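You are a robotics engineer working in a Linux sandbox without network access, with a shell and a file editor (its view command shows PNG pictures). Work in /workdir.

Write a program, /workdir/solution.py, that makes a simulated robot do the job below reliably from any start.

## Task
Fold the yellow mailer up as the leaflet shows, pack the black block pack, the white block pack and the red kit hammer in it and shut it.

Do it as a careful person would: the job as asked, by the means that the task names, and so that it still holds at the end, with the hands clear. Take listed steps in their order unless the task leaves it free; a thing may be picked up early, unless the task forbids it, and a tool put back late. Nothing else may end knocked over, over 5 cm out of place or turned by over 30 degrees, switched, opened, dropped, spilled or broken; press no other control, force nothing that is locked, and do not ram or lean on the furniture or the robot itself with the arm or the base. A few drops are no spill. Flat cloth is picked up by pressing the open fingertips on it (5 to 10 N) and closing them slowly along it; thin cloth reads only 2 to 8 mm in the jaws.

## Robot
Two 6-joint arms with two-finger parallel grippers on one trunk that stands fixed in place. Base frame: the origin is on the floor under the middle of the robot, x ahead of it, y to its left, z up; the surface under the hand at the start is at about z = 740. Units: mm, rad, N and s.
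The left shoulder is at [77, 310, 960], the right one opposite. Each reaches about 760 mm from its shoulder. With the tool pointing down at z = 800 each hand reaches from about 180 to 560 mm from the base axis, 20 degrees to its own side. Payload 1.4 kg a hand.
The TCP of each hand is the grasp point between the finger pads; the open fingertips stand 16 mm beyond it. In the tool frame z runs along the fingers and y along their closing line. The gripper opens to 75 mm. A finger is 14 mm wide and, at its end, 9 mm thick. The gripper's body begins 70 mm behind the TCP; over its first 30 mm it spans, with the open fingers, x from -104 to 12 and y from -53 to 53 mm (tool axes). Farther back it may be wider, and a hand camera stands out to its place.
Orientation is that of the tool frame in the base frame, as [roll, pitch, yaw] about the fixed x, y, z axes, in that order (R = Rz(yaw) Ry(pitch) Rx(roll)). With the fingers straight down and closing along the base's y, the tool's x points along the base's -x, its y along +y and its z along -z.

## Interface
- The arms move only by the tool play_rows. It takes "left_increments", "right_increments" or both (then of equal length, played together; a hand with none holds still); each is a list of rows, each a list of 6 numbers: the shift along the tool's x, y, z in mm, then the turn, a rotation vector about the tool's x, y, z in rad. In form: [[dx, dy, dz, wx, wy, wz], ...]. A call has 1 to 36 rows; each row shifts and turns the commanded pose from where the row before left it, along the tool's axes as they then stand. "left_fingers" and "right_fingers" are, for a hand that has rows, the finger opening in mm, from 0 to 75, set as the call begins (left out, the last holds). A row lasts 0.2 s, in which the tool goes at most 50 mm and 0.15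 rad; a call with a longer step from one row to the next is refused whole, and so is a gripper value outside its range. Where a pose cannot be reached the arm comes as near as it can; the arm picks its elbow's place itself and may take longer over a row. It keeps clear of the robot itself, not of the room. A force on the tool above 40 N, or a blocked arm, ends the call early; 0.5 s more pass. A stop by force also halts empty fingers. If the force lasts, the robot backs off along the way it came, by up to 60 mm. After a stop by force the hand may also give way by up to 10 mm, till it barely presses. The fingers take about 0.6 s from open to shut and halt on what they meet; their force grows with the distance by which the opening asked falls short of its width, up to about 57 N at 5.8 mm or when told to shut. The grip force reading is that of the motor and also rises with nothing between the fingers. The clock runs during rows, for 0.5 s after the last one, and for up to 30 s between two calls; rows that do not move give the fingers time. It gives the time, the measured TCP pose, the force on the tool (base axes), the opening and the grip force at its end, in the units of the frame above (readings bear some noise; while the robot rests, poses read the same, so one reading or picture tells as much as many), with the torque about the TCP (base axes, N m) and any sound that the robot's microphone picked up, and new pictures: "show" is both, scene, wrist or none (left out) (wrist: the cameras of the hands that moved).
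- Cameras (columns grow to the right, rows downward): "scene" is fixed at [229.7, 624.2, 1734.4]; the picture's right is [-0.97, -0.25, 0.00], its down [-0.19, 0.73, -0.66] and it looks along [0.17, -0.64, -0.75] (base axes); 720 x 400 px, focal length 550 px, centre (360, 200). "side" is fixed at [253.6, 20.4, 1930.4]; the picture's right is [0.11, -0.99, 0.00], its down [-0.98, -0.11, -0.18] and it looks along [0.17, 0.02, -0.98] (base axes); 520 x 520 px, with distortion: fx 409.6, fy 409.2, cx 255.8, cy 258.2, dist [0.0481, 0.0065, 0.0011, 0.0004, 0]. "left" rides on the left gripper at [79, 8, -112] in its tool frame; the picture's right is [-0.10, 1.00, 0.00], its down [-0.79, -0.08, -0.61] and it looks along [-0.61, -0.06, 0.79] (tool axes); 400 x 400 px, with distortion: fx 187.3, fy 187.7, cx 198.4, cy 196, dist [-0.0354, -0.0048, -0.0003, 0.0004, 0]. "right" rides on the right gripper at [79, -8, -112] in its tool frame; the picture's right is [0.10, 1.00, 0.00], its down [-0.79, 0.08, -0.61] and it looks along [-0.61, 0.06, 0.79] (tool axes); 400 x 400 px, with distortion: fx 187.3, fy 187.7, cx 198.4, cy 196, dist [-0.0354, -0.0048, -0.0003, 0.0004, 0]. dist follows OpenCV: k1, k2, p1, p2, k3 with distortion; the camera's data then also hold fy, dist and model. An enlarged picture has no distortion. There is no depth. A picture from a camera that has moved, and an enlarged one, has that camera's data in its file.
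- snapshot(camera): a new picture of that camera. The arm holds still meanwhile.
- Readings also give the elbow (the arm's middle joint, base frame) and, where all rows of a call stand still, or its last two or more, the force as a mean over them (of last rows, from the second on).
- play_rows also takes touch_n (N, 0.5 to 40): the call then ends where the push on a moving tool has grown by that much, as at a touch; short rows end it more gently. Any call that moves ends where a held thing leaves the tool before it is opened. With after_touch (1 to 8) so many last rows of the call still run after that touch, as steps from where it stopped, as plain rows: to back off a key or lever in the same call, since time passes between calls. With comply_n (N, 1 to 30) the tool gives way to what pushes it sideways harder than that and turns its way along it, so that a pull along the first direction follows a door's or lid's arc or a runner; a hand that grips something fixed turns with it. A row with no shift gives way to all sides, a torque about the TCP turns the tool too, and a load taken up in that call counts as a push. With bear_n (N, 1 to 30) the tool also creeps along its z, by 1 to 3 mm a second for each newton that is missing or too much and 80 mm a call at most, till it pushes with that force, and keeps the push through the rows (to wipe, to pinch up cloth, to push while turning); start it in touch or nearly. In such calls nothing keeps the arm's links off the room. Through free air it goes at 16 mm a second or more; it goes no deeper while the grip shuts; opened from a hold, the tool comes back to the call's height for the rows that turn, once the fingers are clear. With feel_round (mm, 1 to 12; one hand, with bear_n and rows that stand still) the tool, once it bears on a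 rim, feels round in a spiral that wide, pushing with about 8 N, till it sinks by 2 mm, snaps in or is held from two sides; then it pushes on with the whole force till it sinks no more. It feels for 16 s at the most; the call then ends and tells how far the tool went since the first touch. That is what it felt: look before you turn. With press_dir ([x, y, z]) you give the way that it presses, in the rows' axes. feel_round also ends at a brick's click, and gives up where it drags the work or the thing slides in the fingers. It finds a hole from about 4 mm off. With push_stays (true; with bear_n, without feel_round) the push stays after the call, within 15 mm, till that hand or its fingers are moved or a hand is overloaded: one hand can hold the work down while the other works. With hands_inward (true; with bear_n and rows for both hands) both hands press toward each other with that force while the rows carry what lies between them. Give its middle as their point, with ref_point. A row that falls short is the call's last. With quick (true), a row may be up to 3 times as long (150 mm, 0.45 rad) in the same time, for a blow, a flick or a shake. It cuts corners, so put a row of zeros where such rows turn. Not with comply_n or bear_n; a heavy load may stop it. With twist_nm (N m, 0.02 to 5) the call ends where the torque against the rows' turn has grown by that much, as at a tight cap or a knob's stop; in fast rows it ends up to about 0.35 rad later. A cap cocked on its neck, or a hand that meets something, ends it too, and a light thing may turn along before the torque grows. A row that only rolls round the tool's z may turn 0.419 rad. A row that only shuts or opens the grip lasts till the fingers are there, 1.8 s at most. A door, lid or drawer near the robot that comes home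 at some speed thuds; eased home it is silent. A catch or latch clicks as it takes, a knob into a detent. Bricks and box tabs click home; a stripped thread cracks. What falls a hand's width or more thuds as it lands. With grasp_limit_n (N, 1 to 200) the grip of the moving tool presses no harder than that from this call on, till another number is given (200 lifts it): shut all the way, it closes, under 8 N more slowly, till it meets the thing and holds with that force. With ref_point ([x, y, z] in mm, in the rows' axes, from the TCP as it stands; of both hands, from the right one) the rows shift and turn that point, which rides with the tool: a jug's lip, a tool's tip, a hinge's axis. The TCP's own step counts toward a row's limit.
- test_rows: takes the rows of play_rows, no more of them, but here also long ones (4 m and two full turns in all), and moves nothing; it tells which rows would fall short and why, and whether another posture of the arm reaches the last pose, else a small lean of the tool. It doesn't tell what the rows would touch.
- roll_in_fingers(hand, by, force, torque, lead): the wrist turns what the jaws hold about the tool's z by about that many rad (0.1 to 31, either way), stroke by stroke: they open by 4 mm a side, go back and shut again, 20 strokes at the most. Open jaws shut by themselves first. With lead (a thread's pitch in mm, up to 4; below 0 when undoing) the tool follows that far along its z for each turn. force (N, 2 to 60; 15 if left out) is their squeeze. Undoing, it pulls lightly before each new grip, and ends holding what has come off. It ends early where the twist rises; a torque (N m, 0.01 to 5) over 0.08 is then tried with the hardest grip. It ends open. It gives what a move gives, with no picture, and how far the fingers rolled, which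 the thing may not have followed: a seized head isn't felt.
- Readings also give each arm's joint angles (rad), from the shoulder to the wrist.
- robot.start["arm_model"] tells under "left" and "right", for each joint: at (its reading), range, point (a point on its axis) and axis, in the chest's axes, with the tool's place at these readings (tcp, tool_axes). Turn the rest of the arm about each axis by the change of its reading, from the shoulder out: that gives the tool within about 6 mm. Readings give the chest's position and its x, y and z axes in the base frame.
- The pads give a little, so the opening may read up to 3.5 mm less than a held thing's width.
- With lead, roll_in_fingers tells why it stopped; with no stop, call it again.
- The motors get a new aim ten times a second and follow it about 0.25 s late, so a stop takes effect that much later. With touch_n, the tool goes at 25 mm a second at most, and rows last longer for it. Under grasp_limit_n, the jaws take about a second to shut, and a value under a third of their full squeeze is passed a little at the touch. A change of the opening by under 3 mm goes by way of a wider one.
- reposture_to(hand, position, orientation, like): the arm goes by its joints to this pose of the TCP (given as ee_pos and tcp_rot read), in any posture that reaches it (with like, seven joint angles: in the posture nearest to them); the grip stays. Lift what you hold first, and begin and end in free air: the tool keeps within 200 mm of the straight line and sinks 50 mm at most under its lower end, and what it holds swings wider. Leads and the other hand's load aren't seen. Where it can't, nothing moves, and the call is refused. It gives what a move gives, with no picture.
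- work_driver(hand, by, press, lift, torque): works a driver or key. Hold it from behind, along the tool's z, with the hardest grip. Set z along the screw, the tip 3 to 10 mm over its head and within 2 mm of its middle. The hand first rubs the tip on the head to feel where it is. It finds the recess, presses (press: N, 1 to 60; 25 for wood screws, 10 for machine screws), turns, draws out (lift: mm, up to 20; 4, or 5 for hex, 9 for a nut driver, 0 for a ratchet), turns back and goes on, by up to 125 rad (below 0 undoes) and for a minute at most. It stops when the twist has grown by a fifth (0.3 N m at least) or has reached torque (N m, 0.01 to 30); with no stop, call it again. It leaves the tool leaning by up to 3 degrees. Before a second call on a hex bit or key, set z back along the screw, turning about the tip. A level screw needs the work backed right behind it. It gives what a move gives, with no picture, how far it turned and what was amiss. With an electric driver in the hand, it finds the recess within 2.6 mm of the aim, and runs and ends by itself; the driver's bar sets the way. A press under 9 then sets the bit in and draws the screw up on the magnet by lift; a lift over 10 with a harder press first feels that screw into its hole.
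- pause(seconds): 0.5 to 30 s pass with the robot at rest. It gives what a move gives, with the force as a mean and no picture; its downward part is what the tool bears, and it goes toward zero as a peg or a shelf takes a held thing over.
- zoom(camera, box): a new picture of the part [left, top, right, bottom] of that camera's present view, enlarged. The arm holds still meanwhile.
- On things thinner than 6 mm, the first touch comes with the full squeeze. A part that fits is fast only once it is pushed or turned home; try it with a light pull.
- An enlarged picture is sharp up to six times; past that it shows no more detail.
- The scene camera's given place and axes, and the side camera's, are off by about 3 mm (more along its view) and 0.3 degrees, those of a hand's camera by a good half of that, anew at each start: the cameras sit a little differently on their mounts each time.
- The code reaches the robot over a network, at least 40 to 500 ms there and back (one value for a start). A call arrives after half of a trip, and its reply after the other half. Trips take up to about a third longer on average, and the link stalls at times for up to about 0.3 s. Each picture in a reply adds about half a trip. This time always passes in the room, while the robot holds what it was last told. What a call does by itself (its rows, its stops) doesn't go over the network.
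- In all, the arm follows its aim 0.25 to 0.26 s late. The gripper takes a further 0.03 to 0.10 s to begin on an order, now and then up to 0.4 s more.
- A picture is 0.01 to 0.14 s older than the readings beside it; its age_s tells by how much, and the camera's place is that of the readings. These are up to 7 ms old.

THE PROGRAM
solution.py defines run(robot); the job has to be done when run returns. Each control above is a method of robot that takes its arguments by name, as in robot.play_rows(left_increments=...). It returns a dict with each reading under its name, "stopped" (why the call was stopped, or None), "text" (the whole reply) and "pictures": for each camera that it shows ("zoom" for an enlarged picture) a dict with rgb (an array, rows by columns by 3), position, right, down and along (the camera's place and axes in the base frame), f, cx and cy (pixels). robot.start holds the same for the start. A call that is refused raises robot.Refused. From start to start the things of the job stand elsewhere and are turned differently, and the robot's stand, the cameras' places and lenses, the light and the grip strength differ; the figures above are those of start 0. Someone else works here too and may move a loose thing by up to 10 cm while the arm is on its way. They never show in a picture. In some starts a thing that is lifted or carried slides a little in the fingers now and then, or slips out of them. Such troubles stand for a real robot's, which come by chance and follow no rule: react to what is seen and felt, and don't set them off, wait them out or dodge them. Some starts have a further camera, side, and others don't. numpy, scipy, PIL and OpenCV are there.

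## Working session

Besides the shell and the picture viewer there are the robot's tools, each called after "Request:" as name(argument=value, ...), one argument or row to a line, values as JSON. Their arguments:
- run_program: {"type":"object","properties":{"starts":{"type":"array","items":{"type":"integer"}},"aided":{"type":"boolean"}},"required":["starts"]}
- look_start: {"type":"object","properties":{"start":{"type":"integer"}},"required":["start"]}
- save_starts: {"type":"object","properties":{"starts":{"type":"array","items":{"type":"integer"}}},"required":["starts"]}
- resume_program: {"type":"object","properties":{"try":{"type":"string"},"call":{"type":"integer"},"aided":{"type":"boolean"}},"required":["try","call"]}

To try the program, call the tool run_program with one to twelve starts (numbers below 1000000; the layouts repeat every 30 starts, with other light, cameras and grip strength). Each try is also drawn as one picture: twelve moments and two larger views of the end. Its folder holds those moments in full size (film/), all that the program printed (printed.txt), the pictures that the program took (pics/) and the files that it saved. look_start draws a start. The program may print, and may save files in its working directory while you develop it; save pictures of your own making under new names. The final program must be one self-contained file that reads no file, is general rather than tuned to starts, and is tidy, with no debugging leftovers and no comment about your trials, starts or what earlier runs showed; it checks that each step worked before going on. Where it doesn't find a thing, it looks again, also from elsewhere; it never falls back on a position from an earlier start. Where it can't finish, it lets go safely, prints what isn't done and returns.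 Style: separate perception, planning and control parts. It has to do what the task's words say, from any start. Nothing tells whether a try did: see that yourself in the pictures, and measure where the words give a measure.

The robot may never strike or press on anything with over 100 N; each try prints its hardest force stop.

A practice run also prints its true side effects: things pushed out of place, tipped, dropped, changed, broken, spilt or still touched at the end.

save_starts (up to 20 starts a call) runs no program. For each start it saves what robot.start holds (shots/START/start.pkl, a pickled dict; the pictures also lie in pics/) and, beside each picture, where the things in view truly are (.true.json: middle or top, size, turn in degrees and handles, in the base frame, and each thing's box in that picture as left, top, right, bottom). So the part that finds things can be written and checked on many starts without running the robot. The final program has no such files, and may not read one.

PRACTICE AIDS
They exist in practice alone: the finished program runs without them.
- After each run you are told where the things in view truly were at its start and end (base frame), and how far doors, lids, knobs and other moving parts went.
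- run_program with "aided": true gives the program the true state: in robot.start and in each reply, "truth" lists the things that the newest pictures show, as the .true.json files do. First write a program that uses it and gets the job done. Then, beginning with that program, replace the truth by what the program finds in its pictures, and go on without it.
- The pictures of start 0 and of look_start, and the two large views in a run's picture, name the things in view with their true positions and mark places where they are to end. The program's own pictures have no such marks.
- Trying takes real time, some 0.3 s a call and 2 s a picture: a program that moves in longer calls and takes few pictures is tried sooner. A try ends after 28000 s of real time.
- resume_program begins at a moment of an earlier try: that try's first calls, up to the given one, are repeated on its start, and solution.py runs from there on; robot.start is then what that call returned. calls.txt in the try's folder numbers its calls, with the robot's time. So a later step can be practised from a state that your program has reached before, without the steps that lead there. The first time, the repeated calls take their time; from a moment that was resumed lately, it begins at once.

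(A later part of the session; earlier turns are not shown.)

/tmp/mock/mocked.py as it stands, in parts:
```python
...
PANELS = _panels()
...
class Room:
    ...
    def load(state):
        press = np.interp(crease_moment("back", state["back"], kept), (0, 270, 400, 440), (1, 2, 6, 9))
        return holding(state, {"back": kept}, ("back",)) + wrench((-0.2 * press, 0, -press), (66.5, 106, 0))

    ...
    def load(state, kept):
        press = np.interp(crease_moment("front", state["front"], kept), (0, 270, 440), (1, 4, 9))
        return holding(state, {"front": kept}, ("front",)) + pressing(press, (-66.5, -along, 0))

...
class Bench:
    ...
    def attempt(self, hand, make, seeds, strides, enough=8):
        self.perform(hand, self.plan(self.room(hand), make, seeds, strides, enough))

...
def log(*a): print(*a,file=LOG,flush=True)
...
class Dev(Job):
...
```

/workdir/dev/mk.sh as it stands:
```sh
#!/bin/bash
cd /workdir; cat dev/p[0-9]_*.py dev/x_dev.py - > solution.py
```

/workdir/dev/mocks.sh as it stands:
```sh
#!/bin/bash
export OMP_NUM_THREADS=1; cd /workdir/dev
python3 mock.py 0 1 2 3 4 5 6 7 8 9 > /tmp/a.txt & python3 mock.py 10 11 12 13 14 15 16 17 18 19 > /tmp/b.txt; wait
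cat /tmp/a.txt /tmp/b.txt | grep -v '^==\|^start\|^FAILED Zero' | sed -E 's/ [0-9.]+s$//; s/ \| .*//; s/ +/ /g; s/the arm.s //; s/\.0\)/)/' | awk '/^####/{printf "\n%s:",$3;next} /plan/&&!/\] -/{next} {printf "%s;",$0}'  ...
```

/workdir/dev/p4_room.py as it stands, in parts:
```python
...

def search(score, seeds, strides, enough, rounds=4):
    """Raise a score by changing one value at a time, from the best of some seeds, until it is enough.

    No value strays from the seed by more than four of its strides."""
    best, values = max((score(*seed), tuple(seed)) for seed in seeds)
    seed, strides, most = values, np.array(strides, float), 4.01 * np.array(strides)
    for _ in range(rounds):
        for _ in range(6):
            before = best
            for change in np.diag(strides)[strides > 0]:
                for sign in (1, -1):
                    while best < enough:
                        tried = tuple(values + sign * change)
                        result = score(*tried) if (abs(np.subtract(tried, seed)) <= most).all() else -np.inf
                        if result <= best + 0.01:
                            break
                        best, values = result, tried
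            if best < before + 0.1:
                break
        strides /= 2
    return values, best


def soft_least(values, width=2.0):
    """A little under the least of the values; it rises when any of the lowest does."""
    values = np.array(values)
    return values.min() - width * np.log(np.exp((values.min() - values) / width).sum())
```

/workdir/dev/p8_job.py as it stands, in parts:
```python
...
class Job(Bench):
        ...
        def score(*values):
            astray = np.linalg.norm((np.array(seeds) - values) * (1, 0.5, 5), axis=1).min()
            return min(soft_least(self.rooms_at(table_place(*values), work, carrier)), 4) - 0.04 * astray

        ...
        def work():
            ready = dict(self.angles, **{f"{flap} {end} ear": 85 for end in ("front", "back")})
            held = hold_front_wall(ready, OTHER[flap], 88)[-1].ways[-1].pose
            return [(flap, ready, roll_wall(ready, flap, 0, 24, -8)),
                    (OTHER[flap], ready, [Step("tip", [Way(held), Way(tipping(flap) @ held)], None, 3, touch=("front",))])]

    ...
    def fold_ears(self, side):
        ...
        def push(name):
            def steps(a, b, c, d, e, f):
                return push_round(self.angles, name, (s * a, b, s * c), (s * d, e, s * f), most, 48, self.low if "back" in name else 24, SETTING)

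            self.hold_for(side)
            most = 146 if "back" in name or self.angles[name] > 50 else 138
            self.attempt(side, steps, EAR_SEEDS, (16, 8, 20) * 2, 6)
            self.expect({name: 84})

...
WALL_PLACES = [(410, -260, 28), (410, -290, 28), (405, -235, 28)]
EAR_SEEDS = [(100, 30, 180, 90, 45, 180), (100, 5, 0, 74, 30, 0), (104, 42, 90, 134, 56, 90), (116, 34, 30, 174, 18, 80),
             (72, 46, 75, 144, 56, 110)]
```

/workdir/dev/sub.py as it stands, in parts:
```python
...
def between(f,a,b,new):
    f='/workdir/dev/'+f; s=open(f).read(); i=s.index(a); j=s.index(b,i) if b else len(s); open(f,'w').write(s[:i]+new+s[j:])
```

```bash
cd /workdir/dev; cat p2_sight.py p3_things.py
```

```text
# ---------------------------------------------------------------- perception: the mailer

NAMES = list(PANELS)
CREASES = NAMES[1:]


def _carried():
    """For each panel, the creases that move it."""
    table = np.zeros((len(NAMES), len(CREASES)))
    for row, name in zip(table, NAMES):
        while name != "floor":
            row[CREASES.index(name)] = 1
            name = PANELS[name].parent
    return table


def _edges(stride=7):
    """Points along every panel's edge: its panel, its place and outward direction there, and whether it is a crease."""
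    rows = []
    for index, (name, panel) in enumerate(PANELS.items()):
        joined = [other for key, other in PANELS.items() if other.parent == name or key == panel.parent]
        for a, b, outward in zip(panel.corners, np.roll(panel.corners, -1, 0), panel.normals):
            count = round(np.linalg.norm(b - a) / stride)
            for point in np.linspace(a, b, 2 * count + 1)[1::2]:
                beyond = apply(panel.flat, point + outward)
                crease = any(other.distance(apply(inverse(other.flat), beyond)) == 0 for other in joined)
                notch = name == "front" and outward[0] > 0.9 and abs(point[1]) < 12
                tab = name.endswith("inner") and outward[0] > 0.9 and 21 < abs(point[1]) < 49
                if not notch:
                    rows.append([index, *(point + 4 * tab * outward), *outward, crease])
    rows = np.array(rows)
    return rows[:, 0].astype(int), rows[:, 1:4], rows[:, 4:7], rows[:, 7] > 0


CARRIED = _carried()
EDGE_PANEL, EDGE_POINT, EDGE_OUTWARD, EDGE_IS_CREASE = _edges()


def panel_poses(place, angles):
    return place @ np.array(list(crease_frames(angles).values()))


def edge_points(poses, inward=0):
    own = poses[EDGE_PANEL]
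    return np.einsum("nij,nj->ni", own[:, :3, :3], EDGE_POINT - inward * EDGE_OUTWARD) + own[:, :3, 3]


def card_in_line(poses, eye, points, own):
    """How far (mm) behind each point the line of sight first meets a panel other than its own; negative if before it."""
    nearest = np.full(len(points), np.inf)
    for index, (panel, pose) in enumerate(zip(PANELS.values(), poses)):
        start, ray = (eye - pose[:3, 3]) @ pose[:3, :3], (points - eye) @ pose[:3, :3]
        share = -start[2] / (ray[:, 2] + 1e-9)
        inside = ((start + share[:, None] * ray) @ panel.normals.T <= panel.offsets + 0.5).all(1)
        nearest = np.where(inside & (share > 0) & (own != index), np.minimum(share, nearest), nearest)
    return (nearest - 1) * np.linalg.norm(points - eye, axis=1)


def disc(diameter):
    size = 2 * int(diameter / 2) + 1
    return cv2.getStructuringElement(cv2.MORPH_ELLIPSE, (size, size))


def sample(image, pixels, outside=0.0):
    """An image's values at pixel positions, given as an array of rows by columns by 2."""
    return cv2.remap(image, pixels.astype(np.float32), None, cv2.INTER_LINEAR, borderValue=outside)


def hidden_by(balls, camera, rays):
    """Which of these rays, given in the camera's axes, pass through a sphere."""
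    middles = apply(inverse(camera), balls[:, :3])
    grazing = (middles ** 2).sum(1) - (balls[:, 3] + 5) ** 2
    rays = rays / np.linalg.norm(rays, axis=-1, keepdims=True)
    return (rays @ middles[grazing > 400].T > np.sqrt(grazing[grazing > 400])).any(-1)


class View:
    """A picture made ready for measuring. For a hand's camera, `hand`, `joints` and `tip` are the readings beside it."""

    def __init__(self, picture, arms, hand=None, joints=None, tip=np.eye(4)):
        self.picture, self.hand, self.joints = picture, hand, joints
        self.given = frame(pointing(picture["along"], picture["right"]), picture["position"])
        self.mount = inverse(tip) @ self.given
        self.camera = self.given
        self.rgb = cv2.GaussianBlur(picture["rgb"].astype(np.float32), (0, 0), 0.7)
        red, green, blue = self.rgb.transpose(2, 0, 1)
        self.card = ((blue < 0.47 * green) & (red > 45) & (green > 0.56 * red) & (green < 1.08 * red)).astype(np.float32)
        self.yellow = (red + green) / 2 - blue
        self.yellow /= np.median(self.yellow[self.card > 0]) if self.card.sum() > 200 else 150
        self.clear = self.unhidden(arms)

    @cached_property
    def vote(self):
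        return (1.5 * self.card - 1) * self.clear

    @cached_property
    def slope(self):
        """How the yellow changes along rows and columns, near the card."""
        return np.dstack(np.gradient(cv2.GaussianBlur(self.yellow, (0, 0), 1.3))[::-1]) * cv2.dilate(self.card, disc(5))[..., None]

    def unhidden(self, balls):
        """The pixels that none of these spheres hides."""
        picture, (height, width) = self.picture, self.card.shape
        grid = np.stack(np.meshgrid(np.arange(1.5, width, 4), np.arange(1.5, height, 4)), -1)
        rays = np.dstack([(grid - (picture["cx"], picture["cy"])) / picture["f"], np.ones(grid.shape[:2])])
        rays[..., :2] += (grid - self.pixels(apply(self.given, rays))) / picture["f"]
        return cv2.resize(np.float32(~hidden_by(balls, self.given, rays)), (width, height))

    def pixels(self, points):
        """Where points of the base frame show in the picture; those behind the camera fall outside it."""
        picture, seen = self.picture, apply(inverse(self.camera), points)
        depth = np.maximum(seen[..., 2], 1e-3)
        x, y = np.clip(seen[..., 0] / depth, -9, 9), np.clip(seen[..., 1] / depth, -9, 9)
        if "dist" in picture:
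            k1, k2, p1, p2, k3 = picture["dist"]
            r = np.minimum(x * x + y * y, 3)
            radial = 1 + r * (k1 + r * (k2 + r * k3))
            x, y = x * radial + 2 * p1 * x * y + p2 * (r + 2 * x * x), y * radial + p1 * (r + 2 * y * y) + 2 * p2 * x * y
        return np.stack([picture["f"] * x + picture["cx"], picture.get("fy", picture["f"]) * y + picture["cy"]], -1)


class Contours:
    """The card's edges that an eye at this place sees, against the room or against card farther off."""

    def __init__(self, poses, eye, chosen=slice(None)):
        panel, crease = EDGE_PANEL[chosen], EDGE_IS_CREASE[chosen]
        points, normal = edge_points(poses)[chosen], poses[panel, :3, 2]
        outward = np.einsum("nij,nj->ni", poses[panel, :3, :3], EDGE_OUTWARD[chosen])
        along, ray = np.cross(normal, outward), points - eye
        across = np.cross(along, ray)
        across *= (np.sign((across * outward).sum(1)) / np.linalg.norm(across, axis=1))[:, None]
        facing = -np.sign((normal * ray).sum(1))[:, None]
        points = points + CARD / 2 * np.where(crease[:, None], across, facing * normal)
        cut = CARD * abs((normal * across).sum(1)) * ((outward * ray).sum(1) < 0) * ~crease
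        before = card_in_line(poses, eye, points - 2 * outward, panel)
        beyond = card_in_line(poses, eye, points + (cut + 3.5)[:, None] * across, panel)
        broad = abs((normal * ray).sum(1)) > 0.12 * np.linalg.norm(ray, axis=1)
        keep = broad & (before > -4) & (np.isinf(beyond) | (beyond > 6) & ~crease)
        self.panel, self.points, self.along, self.across = panel[keep], points[keep], along[keep], across[keep]
        self.cut, self.free = cut[keep], np.isinf(beyond[keep])
        self.levers = np.c_[self.across, np.cross(self.points, self.across)]

    def project(self, view):
        """Each point's pixel, its edge's direction and normal there, and the pixels that a millimetre makes."""
        self.pixels = view.pixels(self.points)
        self.tangent = view.pixels(self.points + self.along) - self.pixels
        self.tangent /= np.linalg.norm(self.tangent, axis=1)[:, None] + 1e-9
        self.normal = self.tangent[:, ::-1] * (1, -1)
        gain = ((view.pixels(self.points + self.across) - self.pixels) * self.normal).sum(1)
        self.normal *= np.sign(gain)[:, None]
        self.gain = abs(gain) + 1e-6
        self.shown = sample(view.clear, self.pixels[None])[0] > 0.99

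    def find(self, view, reach):
        """How far (mm) beyond each point the picture has such an edge, within `reach` pixels, and how plain it is."""
        shares = np.linspace(-1, 1, 41)
        offsets = np.multiply.outer(reach * np.ones(len(self.points)), shares)

        def at(image, shift, aside=0):
            steps = offsets + np.reshape(shift, (-1, 1))
            return sample(image, (self.pixels + aside * self.tangent)[:, None] + steps[..., None] * self.normal[:, None])

        drop = sum(at(view.yellow, -0.75, aside) - at(view.yellow, 0.75, aside) for aside in (-1.5, 0, 1.5)) / 3
        cut = self.cut * self.gain
        drop = np.where((self.free | (cut > 0.8))[:, None], drop, abs(drop))
        behind = at(view.card, cut + 3)
        plain = drop * at(view.card, -1.5) * at(view.clear, 2) * np.where(self.free[:, None], 1 - 0.8 * behind, behind)
        rows, peak = np.arange(len(plain)), (plain * np.exp(-shares ** 2)).argmax(1)
        near = abs(offsets - offsets[rows, peak, None]) < 1.6
        weights = np.maximum(drop - 0.5 * drop[rows, peak, None], 0) * near + 1e-9 * near
        return (weights * offsets).sum(1) / weights.sum(1) / self.gain, plain[rows, peak] * self.shown


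def hinge_twists(place, poses):
    """What a millimetre or a degree of the mailer's place, and a degree of each crease, does to the card."""
    axes = np.r_[place[:3, :3].T, -poses[1:, :3, 1]] * np.radians(1)
    points = np.r_[poses[[0, 0, 0], :3, 3], poses[1:, :3, 3]]
    return np.r_[np.c_[place[:3, :3].T, np.zeros((3, 3))], np.c_[np.cross(points, axes), axes]]


def edge_slopes(contours, twists):
    """How far (mm) each edge point moves outward for a unit of each of the mailer's values."""
    return contours.levers @ twists.T * np.c_[np.ones((len(contours.panel), 6)), CARRIED[contours.panel]]


def locate(views, place, angles, shift, turn_by):
    """The place, within a shift (mm) and a turn (degrees) of this one, where the card covers most of what is yellow."""
    points = edge_points(panel_poses(np.eye(4), angles), 8)[::7]
    maps = [cv2.GaussianBlur((2 * view.card - 1) * view.clear, (0, 0), 2) for view in views]
    for stride, twirl in ((20, 10), (7, 3.5), (3, 1.5)):
        marks = np.arange(-shift, shift + 1, stride)
        shifts = np.stack(np.meshgrid(marks, marks, [0]), -1).reshape(-1, 1, 3)
        found = []
        for yaw in np.arange(-turn_by, turn_by + 0.1, twirl):
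            turned = place @ frame(rot_z(yaw))
            scores = sum(sample(image, view.pixels(apply(turned, points) + shifts)).mean(1) for view, image in zip(views, maps))
            found.append((scores.max(), frame(origin=shifts[scores.argmax(), 0]) @ turned))
        place, shift, turn_by = max(found, key=lambda entry: entry[0])[1], 1.05 * stride, 1.05 * twirl
    return place


def coverage(views, poses):
    """A score that grows with the yellow that the card covers in the pictures, and falls with all else that it covers."""
    outlines, score = np.split(edge_points(poses, 2), np.flatnonzero(np.diff(EDGE_PANEL)) + 1), 0.0
    for view in views:
        covered = np.zeros(view.card.shape, np.uint8)
        for outline in outlines:
            cv2.fillPoly(covered, [np.int32(4 * view.pixels(outline))], 1, shift=2)
        pixel = np.linalg.norm(view.camera[:3, 3] - poses[0, :3, 3]) / view.picture["f"]
        score += pixel ** 2 / 60 * (view.vote * covered).sum()
    return score


def agreement(views, poses):
    """A quick guess at how well the pictures bear out these poses of the panels."""
    score = coverage(views, poses)
    for view in views:
        contours = Contours(poses, view.camera[:3, 3], slice(None, None, 2))
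        contours.project(view)
        drop = -(sample(view.slope, contours.pixels[None])[0] * contours.normal).sum(1)
        score += 2 * (np.clip(np.where(contours.free, drop, abs(drop)) / 0.04, 0, 1) - 0.4) @ contours.shown
    return score


class Sight:
    """What is known of the mailer's place and creases and of the arms' errors: one estimate that pictures refine."""

    COUNT = 6 + len(CREASES)
    SLOTS = {"left": slice(COUNT, COUNT + 18), "right": slice(COUNT + 18, COUNT + 36)}
    WOBBLE = np.array([0.8, 0.8, 0.8, 0.17, 0.17, 0.17])

    def __init__(self):
        self.place, self.angles = table_place(400, -150, 0), dict.fromkeys(CREASES, 0.0)
        self.errors = {hand: ArmErrors(hand) for hand in HANDS}
        self.variance = np.diag(np.r_[np.ones(self.COUNT), ArmErrors.SPREAD, ArmErrors.SPREAD] ** 2)
        self.measured, self.locked, self.share, self.support = self.angles, set(), 0.0, {}

    def doubt(self, shift, yaw, tilt, creases):
        """Start afresh on the mailer, with these spreads (mm, degrees) about what is expected of it now."""
        self.place = on_table(self.place)
        spreads = np.r_[shift, shift, 0.1 + tilt, tilt, tilt, yaw, [creases[name] for name in CREASES]]
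        self.variance = block_diag(np.diag(spreads ** 2), self.variance[self.COUNT:, self.COUNT:])

    def draft(self):
        sight = copy(self)
        sight.errors = dict(self.errors)
        return sight

    def loosened(self, worked):
        """A copy with the doubt that is left after the hands have worked on these creases."""
        sight = self.draft()
        sight.doubt(7, 2.5, 0.25, {name: 0.3 if name in self.locked else 10 if name in worked else 3 for name in CREASES})
        return sight

    def mailer_variance(self):
        return self.variance[:self.COUNT, :self.COUNT]

    def adopt(self, other):
        self.place, self.angles, self.variance, self.share = other.place, other.angles, other.variance, other.share
        self.measured = other.angles
        self.errors.update(other.errors)

    def anchor(self):
        """Take the mailer's present place as exact, so that later pictures cannot shift both arms and the room with it."""
        shared = self.variance[:, [0, 1, 5]]
        self.variance = self.variance - 0.98 * shared @ np.linalg.solve(shared[[0, 1, 5]], shared.T)

    def find_blank(self, views, shift, turn_by):
        self.place = locate(views, self.place, self.angles, shift, turn_by)
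        self.doubt(20, 5, 0.02, dict.fromkeys(CREASES, 0.3))

    def learn(self, view):
        """Take in a picture of the flat blank; where it does not fit, the blank may have been moved. Tells if it fits."""
        for moved in (False, True):
            sight = self.draft()
            if moved:
                sight.aim_camera(view)
                sight.find_blank([view], 120, 40)
            if sight.refine([view]) > 0.6:
                self.adopt(sight)
                return True
        return False

    def measure(self, views, worked):
        """Measure the mailer, also where the last move did not do what was expected. Tells if the pictures fit."""
        def surprise(angles):
            return sum((0.06 if name in worked else 0.3) * abs(angles[name] - self.angles[name]) for name in CREASES)

        def merit(sight):
            found, shown = np.sum(list(sight.support.values()), 0)
            return found - 0.4 * shown + coverage(views, panel_poses(sight.place, sight.angles)) - surprise(sight.angles)

        best = max(self.fits(views, worked, self.place, self.angles, surprise), key=merit)
        if best.share < 0.6:
            for angles in (self.angles, self.measured):
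                best = max(best, *self.fits(views, worked, locate(views, self.place, angles, 60, 20), angles, surprise), key=merit)
        if best.share > 0.5:
            self.adopt(best)
        return best.share > 0.5

    def fits(self, views, worked, place, angles, surprise):
        """Copies fitted to the pictures from a guess on; between them, creases that do not fit are tried at all angles."""
        def promise(choice):
            poses = panel_poses(place, choice)
            return agreement(views, poses) - surprise(choice) if edge_points(poses)[:, 2].min() > place[2, 3] - 5 else -np.inf

        doubtful = worked
        for _ in range(3):
            sight = self.draft()
            sight.place, sight.angles = place, angles
            sight = sight.loosened(worked)
            sight.refine(views)
            yield sight
            place, guess, angles = sight.place, angles, sight.angles
            for name in CREASES:
                found, shown = sight.support[name]
                if name not in self.locked and not name.endswith("top") and (name in doubtful or found < 0.5 * shown - 1):
                    choice = max(({**angles, name: angle} for angle in range(-40, 131, 5)), key=promise)
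                    if promise(choice) > promise(angles) + 3:
                        angles = choice
            if max(abs(angles[name] - guess[name]) for name in CREASES) < 8 and angles is sight.angles:
                return
            doubtful = ()

    def aim_camera(self, view, wobble=np.zeros(6)):
        if view.hand:
            view.camera = self.errors[view.hand].true_camera(view.joints, nudge(wobble) @ view.mount)

    def camera_twists(self, view):
        """What a unit of each of the arm's errors, and of the picture's own wobble, does to its camera."""
        values, step = self.errors[view.hand].values, 1e-3
        cameras = [ArmErrors(view.hand, values + step * change[:18]).true_camera(view.joints, nudge(step * change[18:]) @ view.mount)
                   for change in np.eye(25, 24, -1)]
        return np.array([twist(cameras[0], camera) for camera in cameras[1:]]) / step

    def refine(self, views, rounds=(1, 0.7, 0.45, 0.3, 0.18, 0.1, 0.05, 0.02)):
        """Fit the card's edges to those in the hands' pictures, looking less far for them in each round."""
        count = len(self.variance)
        variance = block_diag(self.variance, np.diag(np.tile(self.WOBBLE, len(views)) ** 2))
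        prior, change = np.linalg.inv(variance), np.zeros(len(variance))
        place, angles, errors = self.place, dict(self.angles), dict(self.errors)
        cameras = [self.camera_twists(view) for view in views]
        for scale in rounds:
            poses, parts = panel_poses(self.place, self.angles), []
            twists = hinge_twists(self.place, poses)
            for index, (view, camera) in enumerate(zip(views, cameras)):
                own = slice(count + 6 * index, count + 6 * index + 6)
                self.aim_camera(view, change[own])
                contours = Contours(poses, view.camera[:3, 3])
                contours.project(view)
                slopes = np.zeros((len(contours.panel), len(change)))
                slopes[:, :self.COUNT] = edge_slopes(contours, twists)
                slopes[:, self.SLOTS[view.hand]], slopes[:, own] = np.split(-contours.levers @ camera.T, [18], 1)
                reach = np.clip(2.5 * scale * contours.gain * np.sqrt((slopes @ variance * slopes).sum(1)), 3, 32)
                offsets, plain = contours.find(view, reach)
                noise = np.hypot(0.5 / contours.gain, 0.7) * np.where(contours.free, 1, 1.5)
                found = plain > np.where(contours.free, 0.1, 0.06)
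                parts.append([a[contours.shown] for a in (slopes, offsets, noise, reach / contours.gain, found, contours.panel)])
            slopes, offsets, noise, reach, found, panel = map(np.concatenate, zip(*parts))
            step = np.zeros(len(change))
            for width in (1, 0.6, 0.4, 0.25):
                weights = found / noise ** 2 / (1 + ((offsets - slopes @ step) / np.maximum(width * reach, noise)) ** 2) ** 2
                information = prior + slopes.T * weights @ slopes / 3
                step = np.linalg.solve(information, slopes.T * weights @ offsets / 3 - prior @ change)
            change += step
            self.place = place @ nudge(change[:6])
            self.angles = {name: angles[name] + more for name, more in zip(CREASES, change[6:])}
            self.errors.update({hand: ArmErrors(hand, errors[hand].values + change[slot]) for hand, slot in self.SLOTS.items()})
        self.variance = np.linalg.inv(information)[:count, :count]
        fits = found & (abs(offsets - slopes @ step) < 2 * noise)
        self.support = {name: (fits[panel == index].sum(), (panel == index).sum()) for index, name in enumerate(NAMES)}
        self.share = fits.sum() / (len(fits) + 10)
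        return self.share


# ---------------------------------------------------------------- perception: the things on the table

def closed(image, diameter):
    return cv2.morphologyEx(image.astype(np.float32), cv2.MORPH_CLOSE, disc(diameter))


def opened(image, diameter):
    return cv2.morphologyEx(image.astype(np.float32), cv2.MORPH_OPEN, disc(diameter))


def distance_to(cells):
    return np.clip(cv2.distanceTransform(np.uint8(~cells), cv2.DIST_L2, 5) - 0.5, 0, 999)


def level_grid(low, high, height, cell):
    """Points of a level plane; rows run along x and columns along y."""
    x, y = np.meshgrid(np.arange(low[0], high[0], cell), np.arange(low[1], high[1], cell), indexing="ij")
    return np.dstack([x, y, np.full(x.shape, height)])


def from_above(view, grid):
    """A view's colours on a level grid, and where it sees that grid well."""
    pixels, ray = view.pixels(grid), grid - view.camera[:3, 3]
    steep = -ray[..., 2] > 0.55 * np.linalg.norm(ray, axis=2)
    return sample(view.rgb, pixels) + 1, (sample(view.clear, pixels) > 0.99) & steep


def looks_red(rgb, cell):
    return (rgb[..., 0] > 1.9 * rgb[..., 1]) & (rgb[..., 2] > 0.55 * rgb[..., 1])


def looks_black(rgb, cell):
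    """Dark and grey, with yellow print on it."""
    bright = np.percentile(rgb[..., 1][rgb[..., 1] > 2], 85) if rgb[..., 1].max() > 2 else 255
    dark = (rgb.max(2) < 0.52 * bright) & (rgb[..., 2] > 0.55 * rgb[..., 0])
    yellow = rgb[..., 2] < 0.62 * np.minimum(rgb[..., 0], rgb[..., 1])
    return closed((dark | yellow) * closed(dark, 30 / cell), 6 / cell)


def looks_white(rgb, cell):
    ground = closed(rgb, 12 / cell)
    return (ground[..., 2] > 0.74 * ground[..., 0]) & (ground[..., 2] > 80) & ~looks_red(rgb, cell)


class Item:
    """A thing to pack. Its x axis runs along it; `shape` is made of rectangles (x from, x to, half the width).

    `sure` is the fit from which it counts as found, and `slot` is its place in the box."""

    def __init__(self, looks, sure, shape, face_height, grip_at, slot):
        self.looks, self.sure, self.shape, self.face_height, self.grip_at, self.slot = looks, sure, shape, face_height, grip_at, slot
        self.width = 2 * shape[0][2]
        self.outline = np.array([(x, y, 0) for low, high, half in shape for y in (-half, half)
                                 for x in np.linspace(low, high, int((high - low) / 15) + 2)])

    def beyond(self, yaw, cell):
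        """How far (mm) the points of a small grid lie outside the thing's outline."""
        points = level_grid((-80, -80), (80.1, 80.1), 0, cell) @ rot_z(yaw)
        return np.min([np.maximum(abs(points[..., 0] - (low + high) / 2) - (high - low) / 2, abs(points[..., 1]) - half)
                       for low, high, half in self.shape], 0)

    def evidence(self, rgb, cell):
        return 2.0 * self.looks(rgb, cell)[..., None] - 1

    def pattern(self, yaw, cell):
        """Weights that favour the thing's face and shun a rim around it."""
        beyond = self.beyond(yaw, cell) - 1
        inside = np.clip(0.5 - beyond / cell, 0, 1)
        rim = (1 - inside) * (beyond < 11)
        return (inside / inside.sum() - rim / rim.sum()) / 2

    def find(self, view, ground, middle, reach):
        """Its pose, if it lies at the height `ground` within reach of a point, and how well it fits, up to 1."""
        yaws, low, high = np.arange(0, 180 * len(self.shape), 5), np.subtract(middle, reach), np.add(middle, reach)
        for cell in (2.5, 1):
            rgb, seen = from_above(view, level_grid(low - 80, high + 80, ground + self.face_height, cell))
            evidence = np.float32(self.evidence(rgb, cell) * seen[..., None])
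            found = []
            for yaw in yaws:
                scores = cv2.matchTemplate(evidence, np.float32(self.pattern(yaw, cell)), cv2.TM_CCORR)
                found.append((scores.max(), yaw, np.unravel_index(scores.argmax(), scores.shape)))
            score, yaw, index = max(found)
            middle = low + cell * np.array(index)
            low, high, yaws = middle - 5, middle + 5, yaw + np.arange(-5, 5.1, 1)
        return frame(rot_z(yaw), (*middle, ground)), score


class PaleItem(Item):
    """A thing that may have the colour of what it lies on, and is known by the shade all round its face."""

    def evidence(self, rgb, cell):
        slope = np.dstack(np.gradient(cv2.GaussianBlur(np.log(rgb[..., 2] + 20), (0, 0), 1 / cell))) / cell
        return np.dstack([super().evidence(rgb, cell), slope / np.sqrt((slope ** 2).sum(2, keepdims=True) + 0.01 ** 2)])

    def pattern(self, yaw, cell):
        inside = np.clip(0.5 - self.beyond(yaw, cell) / 3, 0, 1)
        slope = np.dstack(np.gradient(inside))
        return np.dstack([0.2 * inside / inside.sum(), 0.8 * slope / np.linalg.norm(slope, axis=2).sum()])


BOARD = TABLE + 8
ITEMS = {
    "black block pack": Item(looks_black, 0.6, [(-44, 44, 27)], 10, 0, frame(origin=(3, -36, CARD))),
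    "white block pack": PaleItem(looks_white, 0.72, [(-44, 44, 27)], 17, 0, frame(origin=(3, 36, CARD))),
    "red kit hammer": Item(looks_red, 0.42, [(-60, 44, 5), (44, 60, 29)], 8, 16, frame(rot_y(-15) @ rot_z(-90), (5, 0, CARD + 22))),
}


class Clutter:
    """What else stands on the table: all that has not the table's colour. Cloth is high, wide things are higher, and the leaflet leans back."""

    CORNER, CELL = np.array([150, -850]), 5

    def __init__(self, views, place):
        grid = level_grid(self.CORNER, (900, 550), TABLE, self.CELL)
        local = apply(inverse(place), grid) * (1, 1, 0)
        off_card = np.min([panel.distance(apply(inverse(panel.flat), local)) for panel in PANELS.values()], 0)
        bare, cloth, shown = np.zeros((3, *off_card.shape))
        for view in views:
            rgb, seen = from_above(view, grid)
            tint = np.log(rgb[..., :2] / rgb[..., 2:])
            around = seen & (grid[..., 0] > place[0, 3] - 100) & (off_card > 15) & (off_card < 45)
            if around.sum() > 150:
                alike = np.linalg.norm(tint - np.median(tint[around], 0), axis=2) < 0.22
                lit = rgb[..., 1] > 0.55 * np.median(rgb[around][:, 1])
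                bare += seen * opened(alike & lit | (off_card < 9) | ~seen, 7)
                cloth += seen * (sample(view.card, view.pixels(grid)) - 0.5)
                shown += seen
        taken = (bare <= 0.25 * shown) & (off_card > 9)
        ahead = (off_card > 9) & (abs(grid[..., 1] - place[1, 3]) < 350)
        self.edge = grid[(ahead & ~taken).sum(1) > 0.6 * ahead.sum(1), 0, 0].min(initial=300)
        taken = opened(taken & (grid[..., 0] > self.edge + 15), 3) > 0
        behind = taken & (grid[..., 0] > place[0, 3] + 250) & (abs(grid[..., 1] - place[1, 3] + 70) < 150)
        self.back = grid[behind.sum(1) * self.CELL > 150, 0, 0].min(initial=900)
        beside = (grid[..., 1] > place[1, 3] + 400) & (shown > 0)
        self.layers = [(height, self.CELL * (distance_to(cells) - distance_to(~cells)))
                       for height, cells in ((27, taken), (65, opened(taken & (cloth > 0), 7) > 0), (220, opened(taken & beside, 33) > 0))]

    def gap(self, balls):
        """The least room (mm) between these spheres and the clutter."""
        balls = balls.reshape(-1, 4)
        cells = np.clip((balls[:, :2] - self.CORNER) / self.CELL, 0, np.array(self.layers[0][1].shape) - 1)
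        gaps = [0.9 * (self.back + 0.4 * (balls[:, 2] - TABLE) - balls[:, 0])]
        for height, distances in self.layers:
            beside, above = sample(distances, cells[None, :, ::-1])[0], balls[:, 2] - TABLE - height
            gaps.append(np.where((beside > 0) & (above > 0), np.hypot(beside, above), np.maximum(beside, above + 2 * np.minimum(above, 0))))
        return (np.min(gaps, 0) - balls[:, 3]).min()
```

```bash
cd /workdir/dev; cat sub.py; python3 - <<'E'
from sub import *
between('p4_room.py','def search(score','def soft_least','''def climb(score, seed, best, strides, enough, rounds):
    """Raise a score by changing one value at a time, by no more than four of its strides in all."""
    values, strides, most = seed, np.array(strides, float), 4.01 * np.array(strides)
    for _ in range(rounds):
        for _ in range(6):
            before = best
            for change in np.diag(strides)[strides > 0]:
                for sign in (1, -1):
                    while best < enough:
                        tried = tuple(values + sign * change)
                        result = score(*tried) if (abs(np.subtract(tried, seed)) <= most).all() else -np.inf
                        if result <= best + 0.01:
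                            break
                        best, values = result, tried
            if best < before + 0.1:
                break
        strides /= 2
    return best, values


def search(score, seeds, strides, enough, rounds=4):
    """Values near one of the seeds, the most promising first, that score enough, or else as much as can be found."""
    found = []
    for first, seed in sorted(((score(*seed), tuple(seed)) for seed in seeds), reverse=True)[:3]:
        found.append(climb(score, seed, first, strides, enough, rounds))
        if max(found)[0] > enough - 4:
            break
    return max(found)[::-1]


''')
s=open('p8_job.py').read()
i=s.index('EAR_SEEDS = [')
s=s[:i]+'''EAR_SEEDS = {"front": [(110, 20, 15, 74, 30, 0), (116, 46, 240, 74, 45, 180), (100, 30, 180, 90, 45, 180), (100, 5, 0, 74, 30, 0)],
             "back": [(100, 42, 95, 110, 72, 90), (88, 24, 68, 118, 72, 90), (110, 41, 75, 118, 56, 90), (116, 34, 30, 174, 18, 80)]}
'''
s=s.replace("self.attempt(side, steps, EAR_SEEDS,","self.attempt(side, steps, EAR_SEEDS[PANELS[name].parent],")
open('p8_job.py','w').write(s)
E
grep -n "def soft_least" p4_room.py; time LAST=12 ./mocks.sh 700
```

```text
def sub(f,a,b):
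    f='/workdir/dev/'+f; s=open(f).read(); assert a in s,(f,a); open(f,'w').write(s.replace(a,b,1))
def between(f,a,b,new):
    f='/workdir/dev/'+f; s=open(f).read(); i=s.index(a); j=s.index(b,i) if b else len(s); open(f,'w').write(s[:i]+new+s[j:])
275:def soft_least(values, width=2.0):
Still running in the background as job /tmp/bash_jobs.1000/ec89df7e80f9 (pid 3247).
```

```bash
grep -c '####' /tmp/a.txt /tmp/b.txt; grep '^== end\|FAILED' /tmp/a.txt /tmp/b.txt
```

```text
/tmp/a.txt:10
/tmp/b.txt:10
/tmp/a.txt:== end call 274 t742 cpu55
/tmp/a.txt:== end call 269 t730 cpu47
/tmp/a.txt:== end call 269 t728 cpu46
/tmp/a.txt:== end call 269 t731 cpu55
/tmp/a.txt:== end call 269 t726 cpu50
/tmp/a.txt:== end call 292 t784 cpu61
/tmp/a.txt:== end call 274 t747 cpu55
/tmp/a.txt:== end call 270 t732 cpu54
/tmp/a.txt:FAILED ZeroDivisionError('division by zero') 
/tmp/a.txt:FAILED ZeroDivisionError('division by zero') 
/tmp/b.txt:== end call 275 t744 cpu50
/tmp/b.txt:== end call 281 t757 cpu71
/tmp/b.txt:== end call 285 t772 cpu64
/tmp/b.txt:== end call 269 t730 cpu54
/tmp/b.txt:== end call 274 t738 cpu47
/tmp/b.txt:== end call 274 t747 cpu50
/tmp/b.txt:== end call 274 t749 cpu51
/tmp/b.txt:== end call 269 t732 cpu54
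/tmp/b.txt:== end call 274 t740 cpu56
/tmp/b.txt:== end call 280 t759 cpu57
```

```bash
cut -c1-520 /tmp/bash_jobs.1000/ec89df7e80f9/stdout | tail -21
```

```text
0: place (335,-255,-8) slide 33 ; place (405,-267,27) slide 15 0 softness@span; place (400,-247,-10) slide 38 ; place (400,-247,-10) slide 26 ; place (400,-142,-11) slide 53 3 left top@tip; place (380,-147,-18) slide 57 ; place (380,-50,-5) slide 9 3 tuck@squeeze; place (400,-90,0) slide 14 3 tuck@squeeze;
1: place (402,-226,32) slide 3 0 softness@span; place (400,-235,-10) slide 9 ; place (400,-235,-10) slide 10 ; place (400,-142,-11) slide 28 3 left top@tip; place (380,-90,-18) slide 26 ; place (400,-66,-8) slide 9 3 tuck@squeeze; place (400,-90,0) slide 13 3 tuck@squeeze;
2: place (406,-212,26) slide 19 1 softness@span; place (400,-227,-10) slide 10 ; place (400,-227,-10) slide 10 ; place (400,-142,-11) slide 26 3 left top@tip; place (380,-90,-18) slide 55 ; place (396,-34,-4) slide 45 3 tuck@squeeze; place (400,-90,0) slide 44 3 tuck@squeeze;
3: place (401,-203,31) slide 5 0 softness@span; place (400,-247,-10) slide 16 ; place (400,-247,-10) slide 16 ; place (400,-142,-11) slide 28 3 left top@tip; place (380,-90,-18) slide 42 ; place (400,-42,-4) slide 6 3 tuck@squeeze; place (400,-90,0) slide 15 3 tuck@squeeze;
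4: place (406,-228,28) slide 21 0 softness@span; place (400,-247,-10) slide 29 ; place (400,-247,-10) slide 26 ; place (400,-142,-11) slide 53 3 left top@tip; place (380,-90,-18) slide 32 ; place (392,-66,-7) slide 12 3 tuck@squeeze; place (400,-90,0) slide 17 3 tuck@squeeze;
5: place (335,-255,-25) slide 17 ; place (401,-271,27) slide 15 0 clutter@swing; place (340,-250,16) slide 10 ; place (405,-219,30) slide 17 0 softness@span; place (376,-271,-10) slide -3 3 reach@tip; place (392,-255,-10) slide 11 2 clutter@over; place (400,-142,-11) slide 42 3 left top@tip; place (380,-139,-18) slide 35 ;PULL black block pack; place (392,-106,-14) slide 7 3 tuck@squeeze; place (400,-102,0) slide 7 3 tuck@squeeze;
6: place (335,-255,-9) slide 20 ; place (401,-219,31) slide 3 0 softness@span; place (400,-247,-10) slide 49 ; place (400,-247,-10) slide 26 ; place (400,-142,-11) slide 53 3 left top@tip; place (380,-90,-18) slide 55 ; place (396,-34,-4) slide 48 3 tuck@squeeze; place (400,-90,0) slide 44 3 tuck@squeeze;
7: place (410,-256,28) slide 16 0 softness@span; place (408,-255,-10) slide -6 1 reach@roll; place (404,-255,-12) slide -4 2 clutter@over; place (400,-142,-11) slide 26 3 left top@tip; place (380,-147,-18) slide 27 ; place (356,-106,-16) slide 3 1 reach@over; place (400,-154,0) slide 7 3 tuck@squeeze;
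8: place (378,-282,31) slide -23 -20 the robot@over; place (317,-218,10) slide 7 ; REACH r 20 2; place (382,-290,25) slide -17 -17 the robot@over; place (418,-260,32) slide -21 -2 reach@close; place (432,-255,-10) slide -21 -12 reach@roll; plan r [102. 20. 65. 196. 17. 80.] -7 clutter@push;TROUBLE the right hand has no room for 'push' because of clutter;
9: place (405,-219,28) slide 6 0 softness@span; place (408,-231,-10) slide 11 ; plan r [116. -19. 20. 74. 30. 0.] -4 clutter@over;TROUBLE the right hand has no room for 'over' because of clutter;
10: place (335,-255,-6) slide 13 ; place (409,-267,27) slide 17 0 softness@span; place (400,-247,-10) slide 37 ; place (400,-247,-10) slide 26 ; place (400,-142,-11) slide 53 3 left top@tip; place (380,-90,-18) slide 29 ; place (396,-66,-8) slide 14 3 tuck@squeeze; place (400,-90,0) slide 20 3 tuck@squeeze;
11: place (397,-283,27) slide 20 -2 the robot@over; place (328,-250,16) slide 6 ; place (402,-212,30) slide 8 0 softness@span; place (340,-287,-8) slide -8 -8 reach@tip; place (412,-255,-10) slide -6 0 reach@roll; place (400,-142,-11) slide 22 3 left top@tip; place (380,-147,-18) slide 23 ; place (396,-126,-16) slide 5 2 reach@over; place (400,-126,0) slide 7 3 tuck@squeeze;
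12: place (340,-228,-38) slide -12 -12 reach@swing; place (410,-212,29) slide -3 0 softness@span; place (380,-186,23) slide 1 ; place (406,-212,26) slide 55 1 softness@span; place (400,-247,-10) slide 15 ; place (400,-247,-10) slide 15 ; place (400,-142,-11) slide 25 3 left top@tip; place (380,-90,-18) slide 55 ; place (396,-34,-4) slide 44 3 tuck@squeeze; place (400,-90,0) slide 44 3 tuck@squeeze;
13: place (401,-203,30) slide 3 1 softness@span; place (400,-247,-10) slide 54 ; place (400,-247,-10) slide 26 ; place (400,-142,-11) slide 53 3 left top@tip; place (380,-90,-18) slide 55 ; place (396,-34,-4) slide 57 3 tuck@squeeze; place (400,-90,0) slide 44 3 tuck@squeeze;
14: place (335,-255,-14) slide 33 ; place (406,-238,28) slide 21 0 softness@span; place (400,-247,-10) slide 54 ; place (400,-247,-10) slide 26 ; place (400,-142,-11) slide 53 3 left top@tip; place (380,-90,-18) slide 55 ; place (396,-34,-4) slide 14 3 tuck@squeeze; place (400,-90,0) slide 26 3 tuck@squeeze;
15: place (327,-279,-35) slide 28 ; place (406,-212,26) slide 18 1 softness@span; place (400,-247,-10) slide 54 ; place (400,-247,-10) slide 26 ; place (400,-142,-11) slide 53 3 left top@tip; place (380,-90,-18) slide 55 ; place (396,-34,-4) slide 38 3 tuck@squeeze; place (400,-90,0) slide 44 3 tuck@squeeze;
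16: place (331,-239,-16) slide 7 ; place (401,-215,33) slide 1 0 softness@span; place (400,-247,-10) slide 30 ; place (400,-247,-10) slide 26 ; place (400,-142,-11) slide 48 3 left top@tip; place (380,-90,-18) slide 55 ; place (396,-34,-4) slide 25 3 tuck@squeeze; place (400,-90,0) slide 35 3 tuck@squeeze;
17: place (406,-260,28) slide 5 0 softness@span; place (400,-247,-10) slide 42 ; place (400,-247,-10) slide 26 ; place (400,-142,-11) slide 53 3 left top@tip; place (380,-108,-18) slide 57 ; place (372,-38,-3) slide 11 3 tuck@squeeze; place (400,-90,0) slide 8 3 tuck@squeeze;
18: place (315,-263,-36) slide 9 ; place (405,-195,25) slide 2 1 softness@span; place (400,-247,-10) slide 40 ; place (400,-247,-10) slide 26 ; place (400,-142,-11) slide 53 3 left top@tip; place (380,-90,-18) slide 55 ; place (396,-34,-4) slide 57 3 tuck@squeeze; place (400,-90,0) slide 44 3 tuck@squeeze;
19: place (389,-235,36) slide -14 -12 the robot@close; place (340,-250,16) slide 8 ; place (406,-212,26) slide 34 1 softness@span; place (400,-247,-10) slide 20 ; place (400,-247,-10) slide 20 ; place (400,-142,-11) slide 23 3 left top@tip; place (380,-90,-18) slide 55 ; place (396,-34,-4) slide 22 3 tuck@squeeze; place (400,-90,0) slide 30 3 tuck@squeeze;
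```

```bash
cd /workdir/dev; ./mk.sh <<'E'
def run(robot):
    d=Dev(robot); d.verbose=2
    m=[t for t in robot.start['truth'] if t['name']=='yellow mailer'][0]
    d.low=16 if int(m['centre'][0])%2 else 24; log('LOW',d.low)
    d.work(0,12)
E
python3 - <<'E'
import json,glob
for k in (0,1,2,4,5,6,7,8,11,13):
    T={t['name']:t for f in glob.glob(f'/workdir/shots/{k}/pics/*.true.json') for t in json.load(open(f))['things']}
    print(k,T['yellow mailer']['centre'],int(T['yellow mailer']['centre'][0])%2)
E
free -m
```

```text
0 [382.0, -214.0, 741.0] 0
1 [374.0, -225.0, 741.0] 0
2 [423.0, -228.0, 741.0] 1
4 [431.0, -262.0, 741.0] 1
5 [451.0, -257.0, 741.0] 1
6 [372.0, -120.0, 741.0] 0
7 [404.0, -243.0, 741.0] 0
8 [317.0, -217.0, 741.0] 1
11 [396.0, -294.0, 741.0] 0
13 [380.0, -107.0, 741.0] 0
               total        used        free      shared  buff/cache   available
Mem:            3991         352        3572          13         287        3639
Swap:              0           0           0
```

```bash
cd /workdir; sed -i "s/d.low=16 if int(m\['centre'\]\[0\])%2 else 24/d.low=24 if int(m['centre'][0])%2 else 16/" solution.py; tail -5 solution.py; python3 -c "import ast;ast.parse(open('solution.py').read())"; (while true; do free -m | sed -n 2p; uptime; sleep 120; done > /tmp/mem.txt 2>&1 &) 
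```

```text
def run(robot):
    d=Dev(robot); d.verbose=2
    m=[t for t in robot.start['truth'] if t['name']=='yellow mailer'][0]
    d.low=24 if int(m['centre'][0])%2 else 16; log('LOW',d.low)
    d.work(0,12)
```

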